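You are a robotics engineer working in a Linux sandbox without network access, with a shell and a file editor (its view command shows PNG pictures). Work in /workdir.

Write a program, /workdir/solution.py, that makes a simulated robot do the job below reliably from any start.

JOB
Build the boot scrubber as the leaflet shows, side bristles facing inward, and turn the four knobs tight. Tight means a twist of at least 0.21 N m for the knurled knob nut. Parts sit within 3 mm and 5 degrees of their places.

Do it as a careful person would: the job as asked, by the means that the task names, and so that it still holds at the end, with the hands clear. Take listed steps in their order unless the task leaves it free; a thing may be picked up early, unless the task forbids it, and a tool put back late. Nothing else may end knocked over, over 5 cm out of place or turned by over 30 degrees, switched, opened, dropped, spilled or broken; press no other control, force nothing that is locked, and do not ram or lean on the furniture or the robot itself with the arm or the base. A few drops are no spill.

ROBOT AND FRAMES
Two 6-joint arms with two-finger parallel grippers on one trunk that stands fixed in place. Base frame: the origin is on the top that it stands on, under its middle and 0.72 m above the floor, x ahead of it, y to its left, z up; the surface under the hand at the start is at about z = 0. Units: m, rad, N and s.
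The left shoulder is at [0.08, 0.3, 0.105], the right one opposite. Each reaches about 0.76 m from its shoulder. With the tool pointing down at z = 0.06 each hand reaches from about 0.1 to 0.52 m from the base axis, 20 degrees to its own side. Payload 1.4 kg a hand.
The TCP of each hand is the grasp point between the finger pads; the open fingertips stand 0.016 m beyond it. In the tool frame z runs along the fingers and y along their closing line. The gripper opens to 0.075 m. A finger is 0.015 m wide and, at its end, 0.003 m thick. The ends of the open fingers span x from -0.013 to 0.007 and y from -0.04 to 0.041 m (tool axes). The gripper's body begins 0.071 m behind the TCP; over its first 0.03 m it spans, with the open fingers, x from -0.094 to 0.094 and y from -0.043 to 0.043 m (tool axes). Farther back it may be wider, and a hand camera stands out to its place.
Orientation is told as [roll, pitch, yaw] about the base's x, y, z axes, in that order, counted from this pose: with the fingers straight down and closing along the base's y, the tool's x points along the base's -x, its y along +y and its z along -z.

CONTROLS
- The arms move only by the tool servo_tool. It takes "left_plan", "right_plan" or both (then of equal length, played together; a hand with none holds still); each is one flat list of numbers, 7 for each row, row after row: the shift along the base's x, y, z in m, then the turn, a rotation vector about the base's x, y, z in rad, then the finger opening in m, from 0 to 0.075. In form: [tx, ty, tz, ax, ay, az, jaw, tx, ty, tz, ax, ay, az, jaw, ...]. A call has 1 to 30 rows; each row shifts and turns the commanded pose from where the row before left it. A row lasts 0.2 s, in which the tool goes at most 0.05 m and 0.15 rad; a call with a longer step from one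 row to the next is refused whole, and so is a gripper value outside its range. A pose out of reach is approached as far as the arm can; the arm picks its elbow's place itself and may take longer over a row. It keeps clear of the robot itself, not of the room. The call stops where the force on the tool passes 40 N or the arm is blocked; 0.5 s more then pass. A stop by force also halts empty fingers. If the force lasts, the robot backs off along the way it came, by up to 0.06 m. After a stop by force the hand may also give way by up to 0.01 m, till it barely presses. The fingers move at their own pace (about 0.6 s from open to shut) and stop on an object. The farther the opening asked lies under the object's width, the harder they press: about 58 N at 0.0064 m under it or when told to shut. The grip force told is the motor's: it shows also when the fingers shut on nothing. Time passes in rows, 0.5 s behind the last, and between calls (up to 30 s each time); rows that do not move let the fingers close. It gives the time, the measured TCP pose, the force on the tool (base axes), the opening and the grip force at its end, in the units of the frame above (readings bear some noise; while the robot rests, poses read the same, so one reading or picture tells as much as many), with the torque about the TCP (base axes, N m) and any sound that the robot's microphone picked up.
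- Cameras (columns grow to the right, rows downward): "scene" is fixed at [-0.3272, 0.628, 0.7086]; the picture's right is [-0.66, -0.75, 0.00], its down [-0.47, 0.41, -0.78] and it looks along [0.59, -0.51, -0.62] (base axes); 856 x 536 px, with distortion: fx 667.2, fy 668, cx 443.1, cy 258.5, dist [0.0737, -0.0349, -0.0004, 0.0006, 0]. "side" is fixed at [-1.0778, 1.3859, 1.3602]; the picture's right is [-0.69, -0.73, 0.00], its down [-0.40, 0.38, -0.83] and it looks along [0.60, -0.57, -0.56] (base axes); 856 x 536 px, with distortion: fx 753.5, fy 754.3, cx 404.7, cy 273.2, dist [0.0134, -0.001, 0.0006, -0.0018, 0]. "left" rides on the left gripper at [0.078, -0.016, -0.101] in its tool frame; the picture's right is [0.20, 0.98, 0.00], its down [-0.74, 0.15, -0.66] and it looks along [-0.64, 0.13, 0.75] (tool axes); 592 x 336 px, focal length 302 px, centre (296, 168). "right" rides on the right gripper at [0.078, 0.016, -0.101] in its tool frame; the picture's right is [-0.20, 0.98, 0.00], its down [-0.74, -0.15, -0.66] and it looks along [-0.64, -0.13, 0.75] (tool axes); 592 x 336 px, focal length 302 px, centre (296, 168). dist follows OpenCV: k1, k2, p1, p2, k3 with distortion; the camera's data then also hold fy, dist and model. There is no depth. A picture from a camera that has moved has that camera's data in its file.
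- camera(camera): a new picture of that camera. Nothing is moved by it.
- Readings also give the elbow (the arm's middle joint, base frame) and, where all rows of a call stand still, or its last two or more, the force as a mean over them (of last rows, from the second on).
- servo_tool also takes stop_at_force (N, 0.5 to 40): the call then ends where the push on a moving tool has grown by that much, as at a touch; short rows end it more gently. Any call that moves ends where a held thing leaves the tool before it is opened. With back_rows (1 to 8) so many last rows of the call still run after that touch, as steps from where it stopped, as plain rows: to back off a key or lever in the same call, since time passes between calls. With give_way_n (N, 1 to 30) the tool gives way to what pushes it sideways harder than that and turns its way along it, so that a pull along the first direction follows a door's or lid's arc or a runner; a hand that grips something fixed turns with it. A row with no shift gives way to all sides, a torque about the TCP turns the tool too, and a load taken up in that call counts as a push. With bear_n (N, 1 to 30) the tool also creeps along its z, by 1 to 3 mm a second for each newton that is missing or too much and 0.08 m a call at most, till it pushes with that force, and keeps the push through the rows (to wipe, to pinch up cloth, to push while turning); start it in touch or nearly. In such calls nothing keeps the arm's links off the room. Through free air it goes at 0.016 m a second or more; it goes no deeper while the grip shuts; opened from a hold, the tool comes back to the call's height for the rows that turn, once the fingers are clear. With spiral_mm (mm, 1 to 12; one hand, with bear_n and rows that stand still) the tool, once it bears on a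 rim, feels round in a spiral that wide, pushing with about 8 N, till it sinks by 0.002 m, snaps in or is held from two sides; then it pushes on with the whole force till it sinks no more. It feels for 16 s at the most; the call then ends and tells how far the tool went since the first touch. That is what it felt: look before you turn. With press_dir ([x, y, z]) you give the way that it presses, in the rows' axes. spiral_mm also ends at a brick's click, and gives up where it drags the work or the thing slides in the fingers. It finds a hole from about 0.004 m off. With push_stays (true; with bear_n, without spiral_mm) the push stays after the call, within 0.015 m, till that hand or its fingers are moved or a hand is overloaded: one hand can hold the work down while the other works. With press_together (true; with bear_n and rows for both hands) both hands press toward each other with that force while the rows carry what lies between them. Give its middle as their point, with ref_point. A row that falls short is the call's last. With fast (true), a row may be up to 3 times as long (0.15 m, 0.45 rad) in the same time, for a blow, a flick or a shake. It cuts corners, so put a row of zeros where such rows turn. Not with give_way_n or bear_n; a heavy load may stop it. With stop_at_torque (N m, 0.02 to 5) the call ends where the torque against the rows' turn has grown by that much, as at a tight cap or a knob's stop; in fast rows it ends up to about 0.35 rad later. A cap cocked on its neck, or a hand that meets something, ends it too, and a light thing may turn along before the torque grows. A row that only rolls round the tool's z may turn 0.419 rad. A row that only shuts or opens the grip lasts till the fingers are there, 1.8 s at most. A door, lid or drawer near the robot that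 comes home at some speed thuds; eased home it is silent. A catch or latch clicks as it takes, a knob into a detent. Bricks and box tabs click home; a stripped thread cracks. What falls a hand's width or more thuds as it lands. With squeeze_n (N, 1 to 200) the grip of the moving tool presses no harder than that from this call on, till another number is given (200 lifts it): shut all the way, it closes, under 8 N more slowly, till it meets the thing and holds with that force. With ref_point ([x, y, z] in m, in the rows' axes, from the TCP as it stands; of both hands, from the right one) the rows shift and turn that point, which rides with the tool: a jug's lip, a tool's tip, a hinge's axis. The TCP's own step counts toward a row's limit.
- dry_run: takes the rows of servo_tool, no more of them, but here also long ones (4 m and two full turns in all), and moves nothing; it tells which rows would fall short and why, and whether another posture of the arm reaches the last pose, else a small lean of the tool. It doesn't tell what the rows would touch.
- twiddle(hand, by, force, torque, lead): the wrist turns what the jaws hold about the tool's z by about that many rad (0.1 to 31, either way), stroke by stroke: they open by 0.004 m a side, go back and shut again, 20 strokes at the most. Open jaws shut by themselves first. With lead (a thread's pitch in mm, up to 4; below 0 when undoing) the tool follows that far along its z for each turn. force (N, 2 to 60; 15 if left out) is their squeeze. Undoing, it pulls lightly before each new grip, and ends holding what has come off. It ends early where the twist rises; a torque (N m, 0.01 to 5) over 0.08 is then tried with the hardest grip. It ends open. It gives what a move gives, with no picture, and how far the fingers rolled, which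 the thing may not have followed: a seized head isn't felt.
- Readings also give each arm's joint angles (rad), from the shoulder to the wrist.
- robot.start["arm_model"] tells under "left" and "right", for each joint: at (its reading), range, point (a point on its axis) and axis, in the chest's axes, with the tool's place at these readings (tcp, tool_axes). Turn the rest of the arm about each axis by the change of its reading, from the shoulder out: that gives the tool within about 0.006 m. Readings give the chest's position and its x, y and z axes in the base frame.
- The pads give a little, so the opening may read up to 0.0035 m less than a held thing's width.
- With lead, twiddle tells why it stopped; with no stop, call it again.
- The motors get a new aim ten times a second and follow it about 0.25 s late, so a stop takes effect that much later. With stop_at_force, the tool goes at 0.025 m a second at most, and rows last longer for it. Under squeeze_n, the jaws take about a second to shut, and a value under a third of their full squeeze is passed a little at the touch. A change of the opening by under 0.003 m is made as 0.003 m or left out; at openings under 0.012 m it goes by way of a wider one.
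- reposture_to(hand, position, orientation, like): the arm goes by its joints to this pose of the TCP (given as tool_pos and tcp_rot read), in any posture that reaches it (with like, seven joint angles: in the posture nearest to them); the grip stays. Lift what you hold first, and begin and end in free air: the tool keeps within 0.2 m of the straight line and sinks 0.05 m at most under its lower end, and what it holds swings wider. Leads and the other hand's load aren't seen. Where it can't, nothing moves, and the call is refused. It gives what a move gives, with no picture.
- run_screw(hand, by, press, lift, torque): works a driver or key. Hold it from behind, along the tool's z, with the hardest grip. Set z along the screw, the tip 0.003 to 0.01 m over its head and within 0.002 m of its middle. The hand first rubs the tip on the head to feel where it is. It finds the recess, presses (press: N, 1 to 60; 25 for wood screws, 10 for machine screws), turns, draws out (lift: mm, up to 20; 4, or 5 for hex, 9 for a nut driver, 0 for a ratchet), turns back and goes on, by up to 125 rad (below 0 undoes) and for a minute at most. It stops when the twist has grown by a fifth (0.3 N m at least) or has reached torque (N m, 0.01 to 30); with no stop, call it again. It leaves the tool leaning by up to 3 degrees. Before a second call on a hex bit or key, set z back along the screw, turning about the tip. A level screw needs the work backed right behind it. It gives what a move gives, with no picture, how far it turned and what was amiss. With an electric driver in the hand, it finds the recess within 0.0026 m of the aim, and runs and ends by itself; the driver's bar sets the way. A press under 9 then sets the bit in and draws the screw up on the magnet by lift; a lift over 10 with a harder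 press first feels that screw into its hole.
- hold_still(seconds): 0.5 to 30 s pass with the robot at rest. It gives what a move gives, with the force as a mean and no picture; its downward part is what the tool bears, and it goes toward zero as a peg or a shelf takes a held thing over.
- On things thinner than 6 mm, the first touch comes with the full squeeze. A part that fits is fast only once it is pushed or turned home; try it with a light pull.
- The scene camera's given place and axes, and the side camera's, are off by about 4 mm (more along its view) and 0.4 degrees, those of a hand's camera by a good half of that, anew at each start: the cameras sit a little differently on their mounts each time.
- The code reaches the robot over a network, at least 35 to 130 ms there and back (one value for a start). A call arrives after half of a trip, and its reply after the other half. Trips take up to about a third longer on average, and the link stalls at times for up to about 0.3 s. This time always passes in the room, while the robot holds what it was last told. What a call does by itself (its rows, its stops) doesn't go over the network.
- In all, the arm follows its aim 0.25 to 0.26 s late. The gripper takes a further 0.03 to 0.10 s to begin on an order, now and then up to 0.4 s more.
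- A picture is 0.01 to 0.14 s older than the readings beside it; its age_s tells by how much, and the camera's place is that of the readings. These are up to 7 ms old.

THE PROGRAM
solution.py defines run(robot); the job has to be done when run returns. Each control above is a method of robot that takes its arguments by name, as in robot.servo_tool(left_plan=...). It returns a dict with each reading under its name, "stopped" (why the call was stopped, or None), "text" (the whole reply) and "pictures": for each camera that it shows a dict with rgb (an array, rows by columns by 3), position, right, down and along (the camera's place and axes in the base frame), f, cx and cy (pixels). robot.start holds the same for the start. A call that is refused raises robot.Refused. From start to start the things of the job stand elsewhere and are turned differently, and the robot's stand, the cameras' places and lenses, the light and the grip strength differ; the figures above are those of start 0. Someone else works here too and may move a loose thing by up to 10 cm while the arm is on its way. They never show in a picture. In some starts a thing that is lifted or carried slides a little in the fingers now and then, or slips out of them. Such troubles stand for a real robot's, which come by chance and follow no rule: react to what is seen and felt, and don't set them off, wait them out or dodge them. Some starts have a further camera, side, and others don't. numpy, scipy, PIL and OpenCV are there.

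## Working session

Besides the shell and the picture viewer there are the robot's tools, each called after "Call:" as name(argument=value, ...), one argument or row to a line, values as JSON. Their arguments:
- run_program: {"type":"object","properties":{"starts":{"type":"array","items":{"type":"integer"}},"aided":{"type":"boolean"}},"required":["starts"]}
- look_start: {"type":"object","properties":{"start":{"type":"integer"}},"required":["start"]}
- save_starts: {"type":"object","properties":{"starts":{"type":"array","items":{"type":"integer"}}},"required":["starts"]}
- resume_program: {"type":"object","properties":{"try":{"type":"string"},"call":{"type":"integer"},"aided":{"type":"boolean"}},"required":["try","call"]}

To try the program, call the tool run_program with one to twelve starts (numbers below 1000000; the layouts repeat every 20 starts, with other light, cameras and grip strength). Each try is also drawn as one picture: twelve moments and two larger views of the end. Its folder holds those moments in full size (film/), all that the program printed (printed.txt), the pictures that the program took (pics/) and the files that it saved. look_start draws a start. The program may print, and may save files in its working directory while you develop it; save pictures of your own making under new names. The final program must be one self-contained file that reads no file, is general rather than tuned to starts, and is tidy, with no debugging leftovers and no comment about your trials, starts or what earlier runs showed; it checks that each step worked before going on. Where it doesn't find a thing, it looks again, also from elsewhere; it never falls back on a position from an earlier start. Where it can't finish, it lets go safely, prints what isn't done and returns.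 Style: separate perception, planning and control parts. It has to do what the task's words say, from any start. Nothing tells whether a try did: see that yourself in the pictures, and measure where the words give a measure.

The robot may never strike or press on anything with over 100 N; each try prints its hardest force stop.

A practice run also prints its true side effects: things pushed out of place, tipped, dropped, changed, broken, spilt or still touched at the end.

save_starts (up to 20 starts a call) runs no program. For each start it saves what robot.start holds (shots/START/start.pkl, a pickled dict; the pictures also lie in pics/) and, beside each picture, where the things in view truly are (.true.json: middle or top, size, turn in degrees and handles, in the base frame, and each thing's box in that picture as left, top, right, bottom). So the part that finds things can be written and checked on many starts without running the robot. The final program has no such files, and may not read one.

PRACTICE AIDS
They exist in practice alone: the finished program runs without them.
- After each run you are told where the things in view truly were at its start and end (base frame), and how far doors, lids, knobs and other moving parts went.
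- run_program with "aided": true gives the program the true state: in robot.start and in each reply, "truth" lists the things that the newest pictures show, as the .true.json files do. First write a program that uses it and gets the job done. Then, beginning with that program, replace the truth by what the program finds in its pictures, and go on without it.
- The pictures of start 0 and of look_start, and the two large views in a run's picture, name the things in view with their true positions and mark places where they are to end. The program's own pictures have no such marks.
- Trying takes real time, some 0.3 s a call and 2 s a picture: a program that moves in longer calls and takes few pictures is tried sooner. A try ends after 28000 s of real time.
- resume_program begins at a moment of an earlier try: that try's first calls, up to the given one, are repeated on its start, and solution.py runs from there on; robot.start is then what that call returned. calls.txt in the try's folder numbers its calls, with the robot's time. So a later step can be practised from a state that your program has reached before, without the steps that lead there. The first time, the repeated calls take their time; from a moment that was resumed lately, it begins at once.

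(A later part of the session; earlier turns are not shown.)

```bash
cd /workdir && cat src/j_build.py
```

```text
# =============================================================================
# Control: taking, fitting and turning parts
# =============================================================================

class Fitter:
    """The moves by which a hand takes a part, and fits it or sets it down."""

    GRIP = 50               # N
    CLEARANCE = 3.5 * MM    # under a part while it is lined up
    # Shifts to try (mm), along and across the camera's line of sight: to get a part on, and to free it where it catches.
    PECKS = [(0, 0), (0, 0), (1.2, 0), (-1.2, 0), (0, 1), (0, -1), (0, 0), (2.4, 0), (-2.4, 0), (3.6, 0), (-3.6, 0)]
    NUDGES = [(0, 0), (3, 0), (-3, 0), (0, 2.5), (0, -2.5), (5, 0), (-5, 0), (3, 3), (-3, -3), (3, -3), (-3, 3), (0, 0)]

    def __init__(self, scout):
        self.scout, self.scene = scout, scout.scene

    # ---- a part in the hand

    def pick(self, arm, part, grasp, stop):
        part.pose = stop.pose
        hold, planned = inverse(stop.pose) @ stop.tool, part.middle
        arm.jaw = min(grasp.width + 2 * TAKE_GAP, OPEN)
        arm.travel(arm.reach.hover(stop.tool, 0.04, 0.07), self.scene.terrain())
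        self.scout.check_around(arm, part)
        arm.go(drawn_back(part.pose @ hold, 0.024))
        self.scout.check_around(arm, part)
        tool = part.pose @ hold
        if np.linalg.norm(part.middle - planned) > 0.012 or arm.calibration.solve(tool)[1] < 0:
            part.pose = settled(part.kind, part.pose)
            raise Setback(f"the {part.kind.name} has moved")
        arm.go(drawn_back(tool, 0.02), tool, step=0.012, touching=True)
        note('down', to_twist(inverse(tool) @ arm.pose) / SC)  #DBG
        if gap(arm.pose, tool)[0] > 5 * MM:
            raise Setback(f"the fingers didn't get round the {part.kind.name}")
        short = from_twist(to_twist(inverse(arm.pose) @ tool) * [1, 0, 1, 0, 1, 0])     # the pads put the rest right
        arm.grip(0, squeeze_n=self.GRIP)
        note('shut', arm.opening / MM, grasp.width / MM)  #DBG
        arm.load, arm.held, arm.origin = part, short @ inverse(grasp.pose), arm.pose
        if part.kind in (SOLE, BLUE_SIDE) and abs(carry(part.pose, part.kind.shape.corners)[:, 2] - BOARD_TOP).min() < 4 * MM:
            self.scene.vacate(part.middle[:2])
        arm.go(arm.reach.hover(tool, 0.04, 0.06), step=0.02)
        if not grasp.width - 7 * MM < arm.opening < grasp.width + 4 * MM:
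            raise Setback(f"the {part.kind.name} isn't in the fingers as it should be")
        self.see_load(arm, arm.look(), 2.0)

    def see_load(self, arm, view, doubt=1.0):
        """Measures how the part lies in the fingers. `doubt` is about how many mm it may have shifted."""
        part, tool = arm.load, arm.pose
        turns = np.array([0.3, 0.5, 0.3] if part.kind.phases else [0.6, 1.8, 0.6])

        def sought(shifts, turns, tries):
            prior = spread_about(np.eye(4), arm.held, shifts * np.array([1, 0.6, 1]), turns)
            return locate(part.kind, tool @ arm.held, prior, [view], self.scene.bodies(part), tries)

        fit = sought(doubt, doubt * turns, 1)
        if fit.support < (0.75 if doubt >= 1 else 0.5):
            slipped = sought(3.5, (1.5, 4, 1.5), 25 if fit.support < 0.5 else 8)
            fit = slipped if slipped.support > fit.support + 0.1 else fit
        note('  load', part.kind.name, doubt, round(fit.support, 2), round(fit.amount), to_twist(inverse(tool) @ fit.pose @ inverse(arm.held)) / SC)  #DBG
        if fit.support < 0.35:
            raise Setback(f"the {part.kind.name} doesn't show in the fingers")
        part.pose, arm.held = fit.pose, inverse(tool) @ fit.pose
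        view.riders.append(part.body)

    def measure(self, arm, doubt=1.0):
        """The motion from where the held part seems to be to where it is, and that true pose."""
        view = arm.look()
        self.see_load(arm, view, doubt)
        correction = self.scout.base_in(arm, view, arm.load)
        if correction is None:
            raise Setback("the base isn't where it was")
        return correction, correction @ arm.load.pose

    def release(self, arm):
        part = arm.load
        part.pose = arm.pose @ arm.held
        arm.grip(arm.opening + 2 * RELEASE_GAP + 1.5 * MM)
        arm.load = None
        return part

    def set_down(self, arm, stop, measure=True):
        arm.travel(arm.reach.hover(stop.tool, 0.04, 0.06), self.scene.terrain(arm.load))
        if measure:
            self.see_load(arm, arm.look())
        tool = stop.pose @ inverse(arm.held)
        arm.settle(shift(z=0.008) @ tool, step=0.02)
        arm.go(shift(z=-1 * MM) @ tool, step=0.004, touching=True)
        part = self.release(arm)
        arm.go(drawn_back(tool, 0.02), arm.reach.hover(tool, 0.04, 0.06), step=0.02)
        if stop.topples or not self.scout.confirm(part, arm.look()):
            self.scout.lose(part)
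        part.pose = settled(part.kind, part.pose)

    def unload(self, arm):
        """Sets down what the hand holds, on the bare bench or else where it came from."""
        part = arm.load
        part.pose = arm.pose @ arm.held
        if arm.is_empty():
            arm.load = None
            self.scout.lose(part)
            return
        transfer = Transfer(part.kind, self.scene, self.scene.terrain(part))
        stop = transfer.nearest_stage(arm.reach, Grasp(inverse(arm.held), arm.opening))
        if np.isinf(stop.cost):
            stop = Stop(0, shift(z=2 * MM) @ arm.origin @ arm.held, arm.origin)
        self.set_down(arm, stop, measure=False)

    # ---- fitting

    def line_up(self, arm, target):
        """Brings the held part to a pose over the base, and gives the tool's pose for that."""
        kind = arm.load.kind
        tolerance = (0.6 if kind is NUT else 0.8 if kind is SPACER else 1.2) * MM
        for _ in range(3):
            correction, pose = self.measure(arm, 0.3)
            goal = inverse(correction) @ target @ inverse(arm.held)
            misses = carry(pose, kind.marks) - carry(target, kind.marks)
            note('  line', (misses / MM).round(1).tolist(), rotation_vector(pose[:3, :3] @ target[:3, :3].T) / DEG)  #DBG
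            if np.linalg.norm(misses[:, :2], axis=1).max() < tolerance and np.abs(misses[:, 2]).max() < 2.5 * MM:
                break
            arm.settle(goal, step=0.02)
        return goal

    def offsets(self, arm, shifts):
        sight = arm.pose[:3, :3] @ arm.reach.mount[:3, 3]
        axes = rotation(UP * np.arctan2(sight[1], sight[0]))
        return [frame(axes[:, :2] @ offset * MM) for offset in shifts]

    def approach(self, arm, stop):
        """Brings the held part close over where it first meets the scrubber, and gives that pose of the part."""
        kind = arm.load.kind
        entry = shift(z=kind.entry - stop.pose[2, 3]) @ stop.pose
        heights = (0.012, 0.028) if len(kind.holes) else (0.04, 0.05)
        arm.travel(arm.reach.hover(entry @ inverse(arm.held), *heights), self.scene.terrain(arm.load))
        correction, _ = self.measure(arm)
        arm.settle(inverse(correction) @ shift(z=self.CLEARANCE) @ entry @ inverse(arm.held), step=0.02)
        return entry

    def enter(self, arm, stop):
        """Gets the held part started on its studs, and gives the tool's pose that would put it at the stop.

        A round part's distance from the camera is measured poorly. Where it comes to stand on
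        the stud's top, the depth that it seems to have tells by how much.
        """
        kind, entry, touches = arm.load.kind, self.approach(arm, stop), []
        depth, enough = (7 * MM, 1.9 * MM) if kind is NUT else (11 * MM, 5 * MM)
        for offset in self.offsets(arm, self.PECKS):
            top = np.clip(min(touches) + 0.2 * MM, -1.6 * MM, 1.6 * MM) if touches and kind.phases else 0
            error = 1.3 * top * unit(entry[:3, 3] - (arm.pose @ arm.reach.mount)[:3, 3])
            target = offset @ frame(error + self.CLEARANCE * UP) @ entry
            goal = self.line_up(arm, target)
            arm.go(shift(z=-self.CLEARANCE - depth) @ goal, step=0.004, touching=True)
            correction, pose = self.measure(arm)
            touches.append(kind.entry - carry(pose, kind.marks)[:, 2].max())
            note('peck', kind.name, (target - entry)[:2, 3] / MM, 'seen', (kind.entry - carry(pose, kind.marks)[:, 2]) / MM, 'at', (pose[:2, 3] - entry[:2, 3]) / MM, 'tool z', round(arm.pose[2, 3] / MM, 1))  #DBG
            if touches[-1] - top > enough and np.linalg.norm((pose - entry)[:2, 3]) < 5 * MM:
                if kind.phases:
                    arm.held = inverse(arm.pose) @ frame([*(entry - pose)[:2, 3], top]) @ arm.pose @ arm.held
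                return inverse(correction) @ stop.pose @ inverse(arm.held)
            arm.go(shift(z=2 * MM) @ goal, step=0.008)
        raise Setback(f"the {kind.name} doesn't go on")

    def slide_on(self, arm, stop):
        """Slides the held part down its studs, and rocks it free where it catches."""
        tool = self.enter(arm, stop)
        offsets = self.offsets(arm, self.NUDGES)

        def height():
            return (arm.pose - tool)[2, 3]

        while True:
            goal = max(height() - 0.03, -1.5 * MM)
            arm.go((offsets[0] if height() > 0.035 else blend(np.eye(4), offsets[0], 0.5)) @ shift(z=goal) @ tool, step=0.012, touching=True)
            note('  lower', round(goal / MM), to_twist(inverse(shift(z=goal) @ tool) @ arm.pose) / SC, round((height() - goal) / MM, 1), arm.reading('wrist_force'))  #DBG
            if height() - goal > 11 * MM:
                note('JAM', arm.load.kind.name, round(height() / MM), self.NUDGES[-len(offsets)])  #DBG
                offsets.pop(0)
                if not offsets:
                    raise Setback(f"the {arm.load.kind.name} sticks on its way down")
                arm.go(offsets[0] @ shift(z=height() + 8 * MM) @ tool, step=0.012, touching=True)
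            elif goal < 0:
                return

    def lay_in(self, arm, stop):
        """Lays the held sole brush between its ribs, with a rub to either side in case an end rests on one."""
        above = shift(z=self.CLEARANCE) @ self.approach(arm, stop)
        tool = shift(z=(stop.pose - above)[2, 3]) @ self.line_up(arm, above)
        arm.go(*[frame(way * MM * stop.seat[:3, 0] - 3 * MM * UP) @ tool for way in (0, -3.5, 3.5, 0)], step=0.004, touching=True)

    def start_knob(self, arm, stop):
        """Turns the held knob onto its thread till it holds against a pull."""
        for _ in range(3):
            free = self.enter(arm, stop)
            tool, _ = arm.swing(shift(z=-7 * MM) @ free, (free @ arm.held)[:3, 3], -FIRST_TURN, touching=True)
            arm.move(shift(z=13 * MM) @ tool, step=0.004, touching=True)
            note('pull', (arm.pose - free)[2, 3] / MM, arm.reading('wrist_force'), arm.opening / MM)  #DBG
            if (arm.pose - free)[2, 3] < 0.5 * MM:
                arm.move(shift(z=4 * MM) @ tool, step=0.004, touching=True)
                return
            arm.go(arm.reach.hover(arm.pose, 0.008, 0.02), step=0.01)
        raise Setback("the knob doesn't take the thread")

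    def fit(self, arm, stop):
        """Puts the held part on its seat. One that slips out right over it is looked for there, too."""
        kind = arm.load.kind
        try:
            (self.start_knob if kind is NUT else self.lay_in if kind is SOLE else self.slide_on)(arm, stop)
        except Setback as setback:
            if np.linalg.norm((arm.pose @ arm.held - stop.pose)[:2, 3]) > 6 * MM or not arm.is_empty():
                raise
            print(setback)
            note('DROPPED over the seat', setback)  #DBG
        part = self.release(arm)
        if kind is NUT:
            part.pose, part.fitted = frame([*stop.seat[:2, 3], NUT.entry - KNOB_LEAD_IN]), True
            arm.grip(KNOB_OPENING)
            arm.go(arm.reach.hover(arm.pose, 0.015, 0.04), step=0.02)
        else:
            part.pose = shift(z=(stop.seat - stop.pose)[2, 3]) @ stop.pose
            arm.move(shift(z=0.02) @ arm.pose, step=0.012, touching=True)
            self.scout.inspect(part)


class Turner:
    """The moves by which a hand turns the knobs that are on their studs."""

    GRIP = 30               # N
    SNUG = 0.25             # N m at which a stroke stops
    TIGHT = 0.42            # N m as read: the 0.21 that is asked, the wrist's friction and a margin
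    STIFFNESS = 9.0         # N m of the wrist for each rad that it is held back

    def __init__(self, scout):
        self.scout, self.scene = scout, scout.scene

    def see_knob(self, arm, knob):
        """Where the hand's camera has a knob on its stud, in terms of the arm's own poses."""
        view = arm.look()
        fit = locate(NUT, knob.pose, spread((2, 2, 2), (0.5, 0.5, 0)), [view], self.scene.bodies(knob))
        correction = self.scout.base_in(arm, view)
        if correction is None:
            raise Setback("the base isn't where it was")
        miss = (correction @ fit.pose - knob.pose)[:3, 3]
        note('knob', round(fit.support, 2), round(fit.amount), 'counted', round(knob.pose[2, 3] / MM, 1), 'miss', miss / MM)  #DBG
        if fit.support < 0.4 or np.linalg.norm(miss[:2]) > 6 * MM:
            self.scout.lose(knob)
            raise Setback("the knob isn't on its stud")
        if miss[2] > 3 * MM:
            knob.pose = shift(z=miss[2]) @ knob.pose
        return (inverse(correction) @ knob.pose + fit.pose)[:3, 3] / 2

    def lean_on(self, arm, axis):
        """Turns the held knob on by small steps, and tells whether the twist has reached what makes it tight."""
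        tool = arm.pose
        for _ in range(20):
            lacking = self.TIGHT - arm.twist(axis)
            note('  lean', round(arm.twist(axis), 2), 'lag', rotation_vector(arm.pose[:3, :3] @ tool[:3, :3].T) / DEG, 'yaw', round(heading(arm.pose) / DEG, 1), arm.reading('wrist_force'), jt(arm))  #DBG
            if lacking <= 0:
                return True
            tool = turn_about(axis, -UP * (lacking / self.STIFFNESS + 0.8 * DEG)) @ tool
            if arm.move(tool, touching=True):
                break
        return False

    def screw(self, knob, most, pace):
        """Turns a knob clockwise, stroke by stroke, till it is tight but by `most` at the most. Gives the angle."""
        seat = frame([*knob.pose[:2, 3], NUT.seats[0][2, 3]])
        stroke = longest_stroke([arm.reach for arm in self.scout.arms], seat, self.scene.terrain(knob))
        if stroke is None:
            raise Failure("a knob is out of reach")
        arm = self.scout.arm_of(stroke.reach)
        note('stroke', arm.side, knob.pose[:3, 3] / MM, NUT.grasps.index(stroke.grasp), round(stroke.first / DEG), round(stroke.angle / DEG))  #DBG
        arm.jaw, total = KNOB_OPENING, 0.0
        arm.travel(arm.reach.hover(level(*knob.pose[:3, 3], stroke.first) @ stroke.grasp.pose, 0.018, 0.04), self.scene.terrain())
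        for count in range(int(most / stroke.angle) + 6):
            if count % 4 == 0:
                axis = self.see_knob(arm, knob)
            tool = level(*axis, stroke.first) @ stroke.grasp.pose
            arm.settle(tool, step=0.015)
            arm.grip(0, squeeze_n=self.GRIP)
            if abs(arm.opening - stroke.grasp.width) > 4 * MM:
                arm.grip(KNOB_OPENING)
                raise Setback("the fingers didn't get hold of the knob")
            angle = min(stroke.angle, most - total)
            _, stop = arm.swing(tool, axis, -angle, -PITCH * angle / TURN, touching=True, pace=pace, stop_at_torque=self.SNUG)
            twist = arm.twist(axis)  #DBG
            knob.tight = bool(stop) and knob.pose[2, 3] < seat[2, 3] + 4 * MM and self.lean_on(arm, axis)
            turned = (0.3 - heading(arm.pose @ inverse(tool))) % TURN - 0.3
            note('turn', count, stop and stop[:60], round(turned / DEG), 'twist', round(twist, 2), 'off', (arm.pose @ inverse(stroke.grasp.pose))[:3, 3] / MM - axis / MM, arm.reading('wrist_force'), 'tight' * knob.tight)  #DBG
            arm.grip(KNOB_OPENING)
            total, fall = total + turned, shift(z=-PITCH * turned / TURN)
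            axis, knob.pose = carry(fall, axis), fall @ knob.pose
            if knob.tight or total > most - 15 * DEG:
                arm.go(arm.reach.hover(arm.pose, 0.018, 0.04), step=0.02)
                return total
            arm.swing(level(*axis, stroke.first - turned) @ stroke.grasp.pose, axis, turned)
        raise Setback("the knob turns hard")


# =============================================================================
# Control: the job
# =============================================================================

class Builder:
    """Chooses step after step from what is known of the scene, and recovers from setbacks."""

    PATIENCE = 40           # steps without a further part on the scrubber; a setback counts threefold
    SLACK = 1.1 * MM        # left under each knob till all are on, since one that presses alone tips up the bar

    def __init__(self, robot):
        link = Link(robot)
        self.scout = Scout(link, [Arm(link, side) for side in ("left", "right")])
        self.scene, self.fitter, self.turner = self.scout.scene, Fitter(self.scout), Turner(self.scout)
        self.setbacks = Counter()       # that each part, and each pair of reach and grasp, has led to

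    def plan(self, kind):
        """A transfer of a part of a kind, and its first leg. Parts that lie in the way come first."""
        scene, reaches = self.scene, [arm.reach for arm in self.scout.arms]
        if scene.missing() and (self.scout.interest.max() > 0.5 or not scene.loose(kind)):
            self.scout.find_missing(2 if scene.loose(kind) else 3)
        loose = scene.loose(kind)
        if not loose:
            raise Failure(f"no further {kind.name} was found")
        for parts, lifted in [*[([part], [part]) for part in loose if scene.astray(part)], (loose, [])]:
            transfer = Transfer(kind, scene, scene.terrain(*lifted))
            choice = transfer.choose(reaches, parts, self.setbacks)
            if choice:
                return transfer, choice
        for part in loose:
            self.scout.lose(part)
        self.setbacks[kind] += 1
        raise (Setback if self.setbacks[kind] < 4 else Failure)(f"no way was found to take a {kind.name} to its seat")

    def advance(self, kind):
        """Takes a part of a kind, and fits it or sets it down where it can be taken better."""
        transfer, (part, reach, grasp, stop) = self.plan(kind)
        arm = self.scout.arm_of(reach)
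        note('PICK', arm.side, describe(part), 'grasp', kind.grasps.index(grasp), 'cost', round(transfer.cost, 1), round(stop.cost, 1))  #DBG
        try:
            self.fitter.pick(arm, part, grasp, stop)
            transfer.terrain = self.scene.terrain(part)
            stop = transfer.destination(reach, Grasp(inverse(arm.held), grasp.width, precise=grasp.precise))
            if np.isinf(stop.cost):
                raise Setback(f"the {kind.name} can't be brought anywhere as it is held")
            note('TO', stop.seat is not None, stop.pose[:3, 3] / MM, round(stop.cost, 1))  #DBG
            (self.fitter.set_down if stop.seat is None else self.fitter.fit)(arm, stop)
        except Setback:
            self.setbacks.update([part, (reach, grasp)])
            if self.setbacks[part] > 1 and arm.load is None and part in self.scene.loose(kind) and not self.scene.astray(part):
                self.scout.lose(part)
            raise

    def excess(self, knob):
        """The angle by which a knob can be turned before only its slack is left."""
        return (knob.pose[2, 3] - NUT.seats[0][2, 3] - self.SLACK) / PITCH * TURN

    def run_down(self, knob):
        self.turner.screw(knob, self.excess(knob), 1.0)

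    def tighten(self, knob):
        """Turns a knob tight. If it gives, the others may have come loose, and are tried again in turn."""
        turned = self.turner.screw(knob, 3 * TURN, 0.45)
        note('TIGHTENED', round(turned / DEG), knob.tight)  #DBG
        for other in self.scene.fitted(NUT):
            other.tight &= other is knob or turned < 20 * DEG
        self.scene.parts.sort(key=lambda part: part is knob)

    def next_step(self):
        """What is to be done next, as a function with its argument; None when the job is done."""
        knobs = [knob for knob in self.scene.fitted(NUT) if not knob.tight]
        steps = [(self.run_down, knob) for knob in knobs if self.excess(knob) > 45 * DEG]
        steps += [(self.advance, kind) for kind in KINDS if self.scene.open_seats(kind)]
        return next(iter(steps + [(self.tighten, knob) for knob in knobs]), None)

    def free_hands(self):
        for arm in self.scout.arms:
            if arm.load:
                self.fitter.unload(arm)
            arm.rise(self.scene.terrain())

    def withdraw(self):
        self.free_hands()
        for arm in self.scout.arms:
            self.scout.park(arm)

    def persist(self, *actions):
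        """Does some actions, from the first again after a setback."""
        for _ in range(4):
            try:
                for action in actions:
                    action()
                return
            except Setback as setback:
                print(f"{setback}; trying again")
                note('SETBACK in recovery', setback)  #DBG
                last = setback
        raise Failure(last)

    def build(self):
        self.persist(self.scout.find_base); checkpoint(self)  #DBG
        #REL self.persist(self.scout.find_base)
        self.scout.find_missing(3)
        efforts = Counter()
        while step := self.next_step():
            checkpoint(self)  #DBG
            stage = len(self.scene.fitted(*KINDS))
            efforts[stage] += 1
            if efforts[stage] > self.PATIENCE:
                raise Failure("trying again doesn't help")
            try:
                step[0](step[1])
            except Setback as setback:
                print(f"{setback}; trying again")
                note('SETBACK', setback)  #DBG
                efforts[stage] += 2
                self.persist(self.free_hands, self.scout.follow_base)

    def undone(self):
        """What is still to do, in words."""
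        counts = {f"{kind.name} to fit": len(kind.seats) - len(self.scene.fitted(kind)) for kind in KINDS}
        counts["knob to turn tight"] = len(NUT.seats) - sum(knob.tight for knob in self.scene.fitted(NUT))
        return ", ".join(f"{count} x {task}" for task, count in counts.items() if count)


def run(robot):
    builder = Builder(robot)
    try:
        builder.build()
        print("The boot scrubber is built, and its four knobs are tight.")
    except Failure as failure:
        print(f"Giving up: {failure}. Not done: {builder.undone()}.")
        note('FAILURE', failure)  #DBG
    try:
        builder.persist(builder.withdraw)
    except Failure as failure:
        print(f"The hands couldn't be taken clear: {failure}.")
```

```bash
cd /workdir && cat src/h_arm.py src/i_scout.py
```

```text
# =============================================================================
# Control of one arm
# =============================================================================

class Setback(Exception):
    """A step didn't work, but may when it is tried anew."""


class Failure(Exception):
    """The job can't be finished."""


class Link:
    """The robot with its newest readings."""

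    def __init__(self, robot):
        self.robot, self.readings = robot, robot.start

    def call(self, name, **arguments):
        try:
            self.readings = getattr(self.robot, name)(**arguments)
        except self.robot.Refused as refusal:
            raise Setback(f"a move was refused: {refusal}") from None
        return self.readings

    def picture(self, camera):
        return self.robot.camera(camera=camera)["pictures"][camera]


class Arm:
    """Moves one tool through true poses and takes its camera's pictures."""

    ROWS_A_CALL = 30
    TURN_A_ROW = 0.13

    def __init__(self, link, side):
        self.link, self.side = link, side
        start = link.robot.start
        self.calibration = Calibration(Chain(start["arm_model"][side], np.array(start["chest position"])))
        view = self.view(start["pictures"][side])
        self.reach = Reach(self.calibration, inverse(self.pose) @ view.pose, view)
        self.jaw = OPEN
        self.load, self.held = None, None       # the part in the fingers, and its pose in the tool's frame
        self.origin = None                      # the tool's pose when it took that part
        self.aim = self.read_pose       # where the tool would come to rest, as read, with nothing in its way

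    def reading(self, name):
        return np.array(self.link.readings[f"{self.side}_{name}"])

    @property
    def joints(self):
        return self.reading("joint angles")[JOINTS]

    @property
    def read_pose(self):
        return frame(self.reading("tool_pos"), Rotation.from_euler("xyz", self.reading("tcp_rot")).as_matrix() @ TOOL_DOWN)

    @property
    def pose(self):
        return self.calibration.correction(self.joints) @ self.read_pose

    @property
    def opening(self):
        return float(self.reading("opening"))

    def twist(self, point):
        """The torque on the tool about the upright through a point."""
        return (self.reading("wrist_torque") + np.cross(self.pose[:3, 3] - point, self.reading("wrist_force")))[2]

    def play(self, rows, **options):
        """Sends rows of (shift, turn, jaw), and tells why they were stopped, if they were."""
        for first in range(0, len(rows), self.ROWS_A_CALL):
            plan = [float(value) for row in rows[first:first + self.ROWS_A_CALL] for value in row]
            reply = self.link.call("servo_tool", **{f"{self.side}_plan": plan}, **options)
            if reply["stopped"] or "out of reach" in reply["text"]:
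                return reply["stopped"] or "out of reach"
        return None

    def rows(self, poses, step, pace):
        """Rows that go through true poses, easing in and out. `pace` is a share of the full speed, or one for each pose."""
        path = [self.aim] + [self.calibration.reading(pose) for pose in poses]
        lengths = np.max([np.divide(gap(a, b), (step, self.TURN_A_ROW)) for a, b in zip(path, path[1:])], 1) / pace + 1e-6
        marks = np.r_[0, np.cumsum(lengths)]
        for count in itertools.count(1):
            strides = np.minimum(np.minimum(np.arange(count) + 1, count - np.arange(count)) * 0.4, 1)
            if strides.sum() >= marks[-1]:
                break
        places = np.interp(np.cumsum(strides) / strides.sum() * marks[-1], marks, np.arange(len(marks)))
        stops = path[:1] + [blend(path[int(p)], path[min(int(p) + 1, len(poses))], p % 1) for p in places]
        return [[*(b[:3, 3] - a[:3, 3]), *rotation_vector(b[:3, :3] @ a[:3, :3].T), self.jaw] for a, b in zip(stops, stops[1:])]

    def move(self, *poses, step=0.04, pace=1.0, touching=False, **options):
        """Goes through true poses, and tells why it didn't get there, if so. With `touching`, something may hold it off."""
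        stop = self.play(self.rows(poses, step, pace), **options)
        distance, angle = gap(self.pose, poses[-1])
        held_back = not touching and (distance > 25 * MM or angle > 10 * DEG)
        self.aim = blend(self.calibration.reading(poses[-1]), self.read_pose, 1 if stop else 0 if touching or held_back else 0.7)
        return stop or ("something held it back" if held_back else None)

    def go(self, *poses, **options):
        """A move that nothing should stop."""
        stop = self.move(*poses, **options)
        if stop:
            raise Setback(f"the {self.side} arm was stopped: {stop}")

    def swing(self, tool, axis, angle, rise=0.0, **options):
        """Turns the tool from a pose about the upright through a point. Gives the last pose, and what `move` does."""
        poses = [shift(z=rise * share) @ turn_about(axis, UP * angle * share) @ tool
                 for share in np.linspace(0, 1, int(abs(angle) / 0.15) + 2)[1:]]
        return poses[-1], self.move(*poses, **options)

    def points(self):
        """Points all over the hand and its load, in the tool's frame."""
        points = self.reach.hand(max(self.jaw, self.opening))
        return np.vstack([points, carry(self.held, self.load.kind.shape.skin)]) if self.load else points

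    def rise(self, terrain):
        """Goes straight up, if the hand or its load isn't clear of everything."""
        goal = self.reach.above(self.pose, self.points(), terrain)
        if gap(goal, self.pose)[0] > 1 * MM:
            note('rise', self.side, (goal - self.pose)[2, 3] / MM)  #DBG
            self.go(shift(z=2 * MM) @ goal, step=0.015, touching=True)

    def travel(self, goal, terrain, margin=0.02):
        self.rise(terrain)
        path = self.reach.route(self.joints, goal, self.points(), terrain, margin)
        note('travel', self.side, goal[:3, 3] / MM, path and len(path))  #DBG
        if path is None:
            raise Setback(f"the {self.side} arm has no free way")
        self.go(*path, pace=np.clip(terrain.room(np.array(path), self.points()) / 0.02, 0.4, 1))

    def settle(self, goal, **options):
        """Goes to a pose in free air, and makes good what the joints' friction leaves."""
        for _ in range(2):
            self.go(goal, **options)
            distance, angle = gap(self.pose, goal)
            if distance < 1 * MM and angle < 0.6 * DEG or distance > 6 * MM:
                break

    def grip(self, jaw, **options):
        self.jaw = float(np.clip(jaw, 0, OPEN))
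        return self.play([[0] * 6 + [self.jaw]], **options)

    def is_empty(self):
        """Shuts the fingers, and tells whether there is nothing between them."""
        self.grip(0)
        return self.opening < 1.5 * MM

    def view(self, picture):
        tool = self.pose
        return View(picture, self.calibration.camera(self.joints, camera_pose(picture)),
                    [*fingers(tool, self.opening), (PALM, tool)])

    def look(self):
        return self.view(self.link.picture(self.side))


# =============================================================================
# Control: keeping track of the things on the bench
# =============================================================================

def slide(base, pose):
    """How far the studs have slid if the base has gone to a pose."""
    studs = np.c_[STUDS, np.full(4, STUD_TOP / 2)] * MM
    return np.linalg.norm((carry(pose, studs) - carry(base, studs))[:, :2], axis=1).max()


class Scout:
    """Finds the base and the parts, and lets one arm at a time work."""

    SIGHTINGS = 8
    PARKING_ANGLE = 0.45
    SLIDING = spread((8, 8, 0), (0, 0, 3))      # of a base that may have been pushed

    def __init__(self, link, arms):
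        self.link, self.arms = link, arms
        self.scene = Scene([arm.calibration.chain.foot for arm in arms])
        self.parked = set()
        self.visited = []       # the tools' poses at the lookouts
        x, y = np.meshgrid(*[np.arange(low + 0.03, high - 0.03, 0.025) for low, high in BENCH.T])
        self.grid = np.c_[x.ravel(), y.ravel(), np.full(x.size, 0.02)]
        self.interest = np.zeros(len(self.grid))    # in each point of the grid

    def park(self, arm):
        if arm not in self.parked:
            foot = arm.calibration.chain.foot
            pose = turn_about(foot, UP * np.sign(foot[1]) * self.PARKING_ANGLE) @ arm.calibration.tool(arm.reach.high)
            arm.travel(pose, self.scene.terrain())
            self.parked.add(arm)

    def use(self, arm):
        for other in self.arms:
            if other is not arm:
                self.park(other)
        self.parked.discard(arm)
        return arm

    def arm_of(self, reach):
        return self.use(next(arm for arm in self.arms if arm.reach is reach))

    def visit(self, arm, lookout, terrain):
        """The view from a lookout with the fingers open, or None if the arm doesn't get there."""
        arm.jaw = OPEN
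        try:
            self.use(arm).travel(arm.reach.lookouts[lookout], terrain, 0.028)
        except Setback as setback:
            print(setback)
            return None
        self.visited.append(arm.pose)
        return arm.look()

    def view_of(self, points, *without):
        """An arm and its view from where it sees some points, and the base as well."""
        terrain, options = self.scene.terrain(), []
        bodies = [(shape, inverse(pose)) for shape, pose in self.scene.bodies(*without) if shape is not BASE]
        for arm in self.arms:
            reach = arm.reach
            efforts = reach.effort(arm.joints, arm.calibration.solve(reach.lookouts)[0]) + 25 * (arm in self.parked)
            merits = reach.sights(reach.lookouts, points).mean(1) * reach.random.uniform(0.85, 1, len(efforts))
            merits *= (0.2 + np.minimum(reach.sights(reach.lookouts, self.scene.marks).mean(1), 0.4)) * (1 - 0.01 * efforts)
            for tool in self.visited[-2:]:
                merits *= np.minimum(0.3 + np.linalg.norm((reach.lookouts - tool)[:, :3] @ reach.mount[:, 3], axis=1) / 0.15, 1)
            for lookout in reach.best_lookouts(merits, terrain, 0.03, 12):
                eye = (reach.lookouts[lookout] @ reach.mount)[:3, 3]
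                hidden = np.any([shape.hides(carry(back, eye), carry(back, points)) for shape, back in bodies], 0)
                options.append((merits[lookout] * (1 - hidden.mean()), arm, lookout))
        for _, arm, lookout in sorted(options, key=lambda option: -option[0])[:4]:
            view = self.visit(arm, lookout, terrain)
            if view:
                return arm, view
        raise Setback("no place to look from was reached")

    # ---- the base

    def guess_base(self):
        """Poses that the base may have, as the scene camera shows it."""
        picture = self.link.picture("scene")
        chart = Chart([View(picture, camera_pose(picture))], np.array([[0, -0.35], [0.62, 0.45]]))
        return [pose for _, pose in chart.peaks(BASE, np.eye(4), np.arange(-90, 90, 3) * DEG, 3)]

    def calibrate(self, arm):
        """Looks at the base from all round to learn the arm's errors, and tells whether that worked."""
        calibration, reach, base = arm.calibration, arm.reach, self.scene.base
        terrain, joints = self.scene.terrain(), calibration.solve(reach.lookouts)[0]
        shares = np.minimum(reach.sights(reach.lookouts, self.scene.marks).mean(1), 0.45)
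        misses = 0
        while len(calibration.sightings) < self.SIGHTINGS and misses < 4 + len(calibration.sightings):
            early = len(calibration.sightings) < 2
            merits = shares + 0.2 * reach.random.random(len(shares)) - early * (reach.lookouts[:, 2, 3] < 0.19)
            lookout = max(reach.best_lookouts(merits, terrain, 0.03, 60), key=lambda i: (
                calibration.lesson(joints[i], reach.lookouts[i] @ reach.mount, base) - 0.06 * reach.effort(arm.joints, joints[i])))
            view = self.visit(arm, lookout, terrain)
            fit = view and Assembly(base, []).search(
                view, calibration.doubt(arm.joints, view.pose, base) + spread(2, 0.5), 75 if early else 45)
            note('sight', arm.side, fit and (round(fit.support, 2), round(fit.amount), to_twist(inverse(base) @ fit.pose) / SC))  #DBG
            if fit and fit.support > 0.73 and fit.amount > 100:
                calibration.record(arm.joints, view.pose, fit)
                calibration.learn(base)
            else:
                misses += 1
                shares[lookout] = -1
        return len(calibration.sightings) >= self.SIGHTINGS - 2

    def find_base(self):
        """Finds the base, and calibrates the arms against it."""
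        scene = self.scene
        for arm in self.arms:
            arm.go(shift(z=0.05) @ turn_about(arm.pose[:3, 3], -0.3 * Y_AXIS) @ arm.pose)
            self.park(arm)
        for guess in itertools.chain.from_iterable(self.guess_base() for _ in range(2)):
            note('guess', guess[:3, 3] / MM, heading(guess) / DEG)  #DBG
            scene.base = scene.leaflet = guess
            if all(self.calibrate(arm) for arm in self.arms):
                break
            for arm in self.arms:
                arm.calibration.forget()
        else:
            raise Failure("the scrubber's base wasn't found")
        calibrations = [arm.calibration for arm in self.arms]
        read = np.mean([calibration.chain.foot for calibration in calibrations], 0) * [1, 1, 0]
        true = np.mean([carry(calibration.seat, calibration.chain.foot) for calibration in calibrations], 0)
        stand = level(*true[:2], 0, np.mean([calibration.yaw for calibration in calibrations])) @ frame(-read)
        scene.base = scene.leaflet = inverse(stand) @ scene.base
        for calibration in calibrations:
            calibration.learn(scene.base)
            note('cal', calibration.values / np.r_[[DEG] * 9, SC, SC])  #DBG
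        note('base', scene.base[:3, 3] / MM, heading(scene.base) / DEG)  #DBG
        aside = np.abs(carry(inverse(scene.base), self.grid)[:, 1]) > 0.12
        self.interest = 1.0 * (aside & (self.grid[:, 0] > 0.1) & (self.grid[:, 0] < 0.57))

    def see_base(self, arm, view, *without):
        """A fit of the base to a view. It is only sought farther off if it doesn't show well where it should."""
        base = self.scene.base
        assembly = Assembly(base, [part for part in self.scene.parts if part not in without])
        doubt = 4 * arm.calibration.sensitivity(arm.joints, view.pose, base)[1] + spread(1.2, (0.12, 0.12, 0.2))
        fit = assembly.fit(view, doubt)
        if fit.support < 0.7 and fit.wanted.sum() > 120:
            other = assembly.search(view, doubt + self.SLIDING, 60)
            fit = other if other.support > max(fit.support + 0.12, 0.68) else fit
        note('   base', round(fit.support, 2), round(fit.amount), to_twist(inverse(base) @ fit.pose) / SC, round(slide(base, fit.pose) / MM, 1))  #DBG
        return fit

    def base_in(self, arm, view, *without):
        """The motion that takes what a view shows to its place against the base; None if the base has moved."""
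        fit = self.see_base(arm, view, *without)
        if fit.support > 0.5 and slide(self.scene.base, fit.pose) < 4 * MM:
            return self.scene.base @ inverse(fit.pose)
        return np.eye(4) if fit.wanted.sum() < 60 else None

    def follow_base(self):
        """Makes sure of where the base stands, and finds it anew if it has moved."""
        scene, known = self.scene, self.scene.base

        def guesses():
            yield known
            yield from self.guess_base()

        try:
            for guess in guesses():
                scene.move_base(guess)
                poses = []
                for attempt in range(8):
                    fit = self.see_base(*self.view_of(scene.marks))
                    if fit.support > 0.62 and fit.amount > 80:
                        if slide(known, fit.pose) < 2 * MM:
                            return
                        poses.append(np.r_[fit.pose[:2, 3], known[2, 3], heading(fit.pose)])
                        agreeing = [pose for pose in poses if slide(level(*pose), fit.pose) < 3 * MM]
                        scene.move_base(level(*np.mean(agreeing, 0)))
                        if len(agreeing) == 3:
                            note('BASE NOW', scene.base[:3, 3] / MM, heading(scene.base) / DEG)  #DBG
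                            known = scene.base
                            return
                    elif attempt - len(poses) >= 2:
                        break
        finally:
            scene.move_base(known)
        raise Setback("the scrubber's base wasn't seen clearly")

    # ---- loose parts

    def sweep(self, arm, mine):
        """Views that between them show what is of interest among some points of the grid."""
        reach, terrain, views = arm.reach, self.scene.terrain(), []
        sights, joints = reach.sights(reach.lookouts, self.grid[mine]), arm.calibration.solve(reach.lookouts)[0]
        for _ in range(int(np.clip(self.interest[mine].sum() / 40, 3, 8))):
            gains = sights @ self.interest[mine] * (1 - 0.008 * reach.effort(arm.joints, joints))
            lookout = reach.best_lookouts(gains * reach.random.uniform(0.95, 1, len(gains)), terrain, 0.03)[0]
            view = self.visit(arm, lookout, terrain)
            self.interest[mine] *= 1 - 0.6 * sights[lookout]
            views += [view] if view else []
        return views

    def search(self, floors):
        """Looks for the missing parts wherever there is interest, lying at any of some heights."""
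        scene, finds = self.scene, []
        distances = [np.linalg.norm(self.grid - arm.calibration.chain.foot, axis=1) for arm in self.arms]
        fixed = Terrain([*scene.fixtures, (LEAFLET, scene.leaflet)]).room(np.array([*map(frame, self.grid)]), np.zeros((1, 3))) <= 0
        self.interest[fixed | (np.min(distances, 0) > 0.6) | (np.min(distances, 0) < 0.07)] = 0
        for arm, distance in sorted(zip(self.arms, distances), key=lambda pair: pair[0] in self.parked):
            mine = (distance == np.min(distances, 0)) & (self.interest > 0.2)
            views = self.sweep(arm, mine) if self.interest[mine].sum() > 12 else []
            if views:
                area = np.array([self.grid[mine].min(0) - 0.07, self.grid[mine].max(0) + 0.07])[:, :2]
                chart = Chart(views, area)
                solid = [body for body in scene.bodies() if body[0] is not BASE] + [(BASE, scene.base)]
                for kind, count in scene.missing().items():
                    fits = spot(kind, chart, solid, count, floors)
                    solid += [(kind.shape, fit.pose) for fit in fits[:count] if fit.merit > SURE]
                    for fit in fits:
                        refuted = sum(overlaps(kind.shape, fit.pose, [body]) for body in scene.phantoms if body[0] is kind.shape)
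                        on_bench = ((fit.pose[:2, 3] > BENCH[0]) & (fit.pose[:2, 3] < BENCH[1])).all()
                        finds.append((fit.merit * on_bench / (1 + refuted), kind, fit))
        for merit, kind, fit in sorted(finds, key=lambda find: -find[0]):
            wanted = kind in scene.missing() and merit > LIKELY and not overlaps(kind.shape, fit.pose, scene.bodies())
            if wanted:
                scene.parts.append(Part(kind, settled(kind, fit.pose)))
            note('find' if wanted else 'skip', kind.name, round(merit, 2), round(fit.support, 2), describe(Part(kind, fit.pose)))  #DBG

    def find_missing(self, rounds):
        """Searches till no part is missing, from the second round on all over the bench."""
        for attempt in range(rounds):
            if self.scene.missing():
                self.interest += 0.5 * (attempt > 0 or self.interest.max() < 0.5)
                self.search((0, BOARD_TOP, 0.026, 0.05)[:2 + 2 * (attempt > 0)])
        self.interest *= 0.3

    def lose(self, part):
        """Forgets a part that isn't where it was thought to be, and raises the interest around there."""
        self.scene.parts.remove(part)
        self.interest += np.clip(2 - np.linalg.norm((self.grid - part.middle)[:, :2], axis=1) / (0.08 + part.kind.shape.box.max() / 2), 0, 1)

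    def confirm(self, part, view, closely=True):
        """Tells whether a view shows a loose part, and fits it anew if it has shifted or is looked at `closely`."""
        kind, bodies, centre = part.kind, self.scene.bodies(part), frame(part.middle)
        strict = closely and not overlaps(kind.shape, part.pose, self.scene.phantoms)
        needed = 0.45 if not strict else 0.8 if kind.shape.vivid else 0.55
        fit, shifted = locate(kind, part.pose, spread_about(centre, part.pose, 1.3, (0.5, 0.5, 0.7)), [view], bodies, 1), False
        if fit.support < max(needed, 0.75):
            other = locate(kind, part.pose, spread_about(centre, part.pose, (4, 4, 2.5), (3, 3, 4)), [view], bodies)
            if other.support > max(fit.support + 0.1, needed + 0.05):
                fit, shifted = other, True
        note('confirm', kind.name, round(fit.support, 2), round(fit.weakest, 2), round(fit.amount), (carry(fit.pose, kind.shape.middle) - part.middle) / MM, rotation_vector(fit.pose[:3, :3] @ part.pose[:3, :3].T) / DEG)  #DBG
        shown = fit.support > needed and fit.weakest > 0.35 * strict
        if shown and (closely or shifted):
            part.pose = fit.pose
        return shown

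    def check_around(self, arm, target):
        """Makes sure that the part under the hand and its neighbours are still where they were."""
        view, gone = arm.look(), []
        for part in list(self.scene.parts):
            shown = outline(view, part.kind.shape, part.pose, self.scene.bodies(part)).weights.sum()
            near = part.kind.shape.distance(carry(inverse(part.pose), target.middle[None]))[0] < 0.08
            if (part is target or near and not part.fitted and shown > 30) and not self.confirm(part, view, part is target):
                self.lose(part)
                self.scene.phantoms.append(part.body)
                gone.append(part.kind.name)
        if gone:
            raise Setback(f"not where it was seen: {', '.join(gone)}")

    # ---- fitted parts

    def inspect(self, part):
        """Makes sure that a part lies on the seat that it was let go over, looking from further sides while in doubt."""
        scene, kind, views, fit = self.scene, part.kind, [], None
        place = inverse(scene.base) @ part.pose
        for attempt in range(5):
            arm, view = self.view_of(carry(part.pose, kind.shape.points[::4]), part)
            correction = self.base_in(arm, view)
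            if correction is None or attempt == 0 and slide(scene.base, correction @ scene.base) > 2.5 * MM:
                self.follow_base()
                views = views if gap(part.pose, scene.base @ place)[0] < 0.1 * MM else []
                part.pose = scene.base @ place
                continue
            view.pose = correction @ view.pose
            views.append(view)
            prior = spread_about(frame(part.middle), part.pose, (1.5, 1.5, 4), (3, 2, 1))
            fit = locate(kind, part.pose, prior, views, scene.bodies(part))
            marks = kind.holes if len(kind.holes) else kind.shape.box[kind.shape.box[:, 2] == 0]
            misses = np.linalg.norm(carry(fit.pose, marks) - carry(part.pose, marks), axis=1)
            levers = np.c_[np.tile(UP, (len(marks), 1)), np.cross(marks, UP)]
            doubts = np.sqrt(np.diag(levers @ np.linalg.solve(fit.information + np.linalg.inv(prior), levers.T)))
            note('VERIFY', kind.name, len(views), round(fit.support, 2), round(fit.amount), (fit.pose - part.pose)[:3, 3] / MM, misses / MM, doubts / MM)  #DBG
            if fit.support > 0.5 and (misses + doubts * (len(views) < 3)).max() < 4 * MM:
                part.fitted = True
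                return
        if fit is None or fit.support < 0.5:
            self.lose(part)
            raise Setback(f"the {kind.name} doesn't show on its seat")
        part.pose = fit.pose
        raise Setback(f"the {kind.name} isn't down on its seat")
```

```bash
cd /workdir && cat dev/harness.py; python -m pyflakes solution.py 2>&1 | head
```

```text
# ---- development harness (not part of the final program) ----
import pickle, time, traceback, os, glob, json
np.set_printoptions(linewidth=200, suppress=True, precision=1)
SC = np.array([MM] * 3 + [DEG] * 3)
def note(*a):
    if str(a[0]).startswith('SETBACK'):
        REC.setbacks += 1
        if REC.setbacks > 12: note('WATCHDOG setbacks', *a); raise SystemExit
    with open('notes.txt', 'a') as f: print(f'[{REC.n:4d} {REC.clock:6.1f} {time.process_time():4.0f}]', *a, file=f)
def describe(p):
    return f"{p.kind.name} {p.middle / MM} yaw {heading(p.pose) / DEG:.0f} tilt {np.arccos(np.clip(p.pose[2, 2], -1, 1)) / DEG:.0f}"
def jt(a):
    tool, pts, axes = a.calibration.chain.forward(a.joints)
    F, M = a.reading('wrist_force'), a.reading('wrist_torque')
    return np.round(((M + np.cross(tool[:3, 3] - pts, F)) * axes).sum(1), 2).tolist()
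def strip(r):
    r = dict(r)
    if 'pictures' in r: r['pictures'] = {c: {k: v for k, v in P.items() if k != 'rgb'} for c, P in r['pictures'].items()}
    return r
class Recorder:
    def __init__(s, robot, start=None, n=0):
        global REC
        REC = s; s.robot = robot; s.start = start or robot.start; s.Refused = robot.Refused; s.n = n; s.clock = 0; s.setbacks = 0
        s.f = open('rec.pkl', 'wb'); pickle.dump(('start', {}, strip(s.start)), s.f)
        for i in range(n): pickle.dump(('skipped', {}, {}), s.f)
        s.f.flush()
    def __getattr__(s, name):
        def call(**kw):
            s.n += 1
            if s.n > 1500: note('WATCHDOG calls'); raise SystemExit
            try: r = getattr(s.robot, name)(**kw)
            except s.Refused as e:
                pickle.dump((name, kw, dict(refused=str(e))), s.f); s.f.flush(); note('REFUSED', e); raise
            s.clock = r.get('clock', s.clock)
            extra = [l for l in r['text'].split('\n') if l and not l.startswith(('left', 'right', 'clock', 'chest', 'head pan'))] if name != 'camera' else ''
            if extra: note('TEXT', extra)
            pickle.dump((name, kw, strip(r)), s.f); s.f.flush()
            return r
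        return call
def state_of(b):
    sc = b.scene
    return dict(n=REC.n, readings=strip(b.scout.link.readings), base=sc.base, leaflet=sc.leaflet, vacant=sc.vacant, interest=b.scout.interest,
                parts=[(KINDS.index(p.kind), p.pose, p.fitted, 0, p.tight) for p in sc.parts],
                arms=[(a.calibration.values, a.calibration.covariance, a.calibration.sightings, a.aim, a.jaw, a in b.scout.parked) for a in b.scout.arms])
def restore(b, S):
    sc = b.scene; sc.base, sc.leaflet, sc.vacant, b.scout.interest = S['base'], S['leaflet'], S['vacant'], S['interest']
    b.scout.link.readings = S['readings']
    for k, pose, fitted, staged, tight in S['parts']:
        sc.parts.append(Part(KINDS[k], pose, fitted, tight))
    for a, (v, c, s, aim, jaw, parked) in zip(b.scout.arms, S['arms']):
        a.calibration.values, a.calibration.covariance, a.calibration.sightings, a.aim, a.jaw = v, c, s, aim, jaw
        if parked: b.scout.parked.add(a)
def checkpoint(b):
    os.makedirs('ck', exist_ok=True); pickle.dump(state_of(b), open(f'ck/{REC.n}.pkl', 'wb')); note('checkpoint', REC.n)
    if os.path.exists('/workdir/dev/STOP'): raise SystemExit
_run, _Builder = run, Builder
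def run(robot):
    global Builder
    try:
        if robot.start.get('clock', 0) > 0 or 'clock' not in robot.start:
            src, n = open('/workdir/dev/RESUME').read().split(); src = glob.glob(f'/workdir/runs/{src}*')[0]
            start = pickle.load(open(src + '/start.pkl', 'rb')); rec = Recorder(robot, start, int(n))
            b = _Builder(rec)
            restore(b, pickle.load(open(f'{src}/ck/{n}.pkl', 'rb'))); Builder = lambda robot: b
        else:
            rec = Recorder(robot)
        pickle.dump(rec.start, open('start.pkl', 'wb'))
        _run(rec); note('END')
    except BaseException:
        note('CRASH', traceback.format_exc())
python3.13: No module named pyflakes
```

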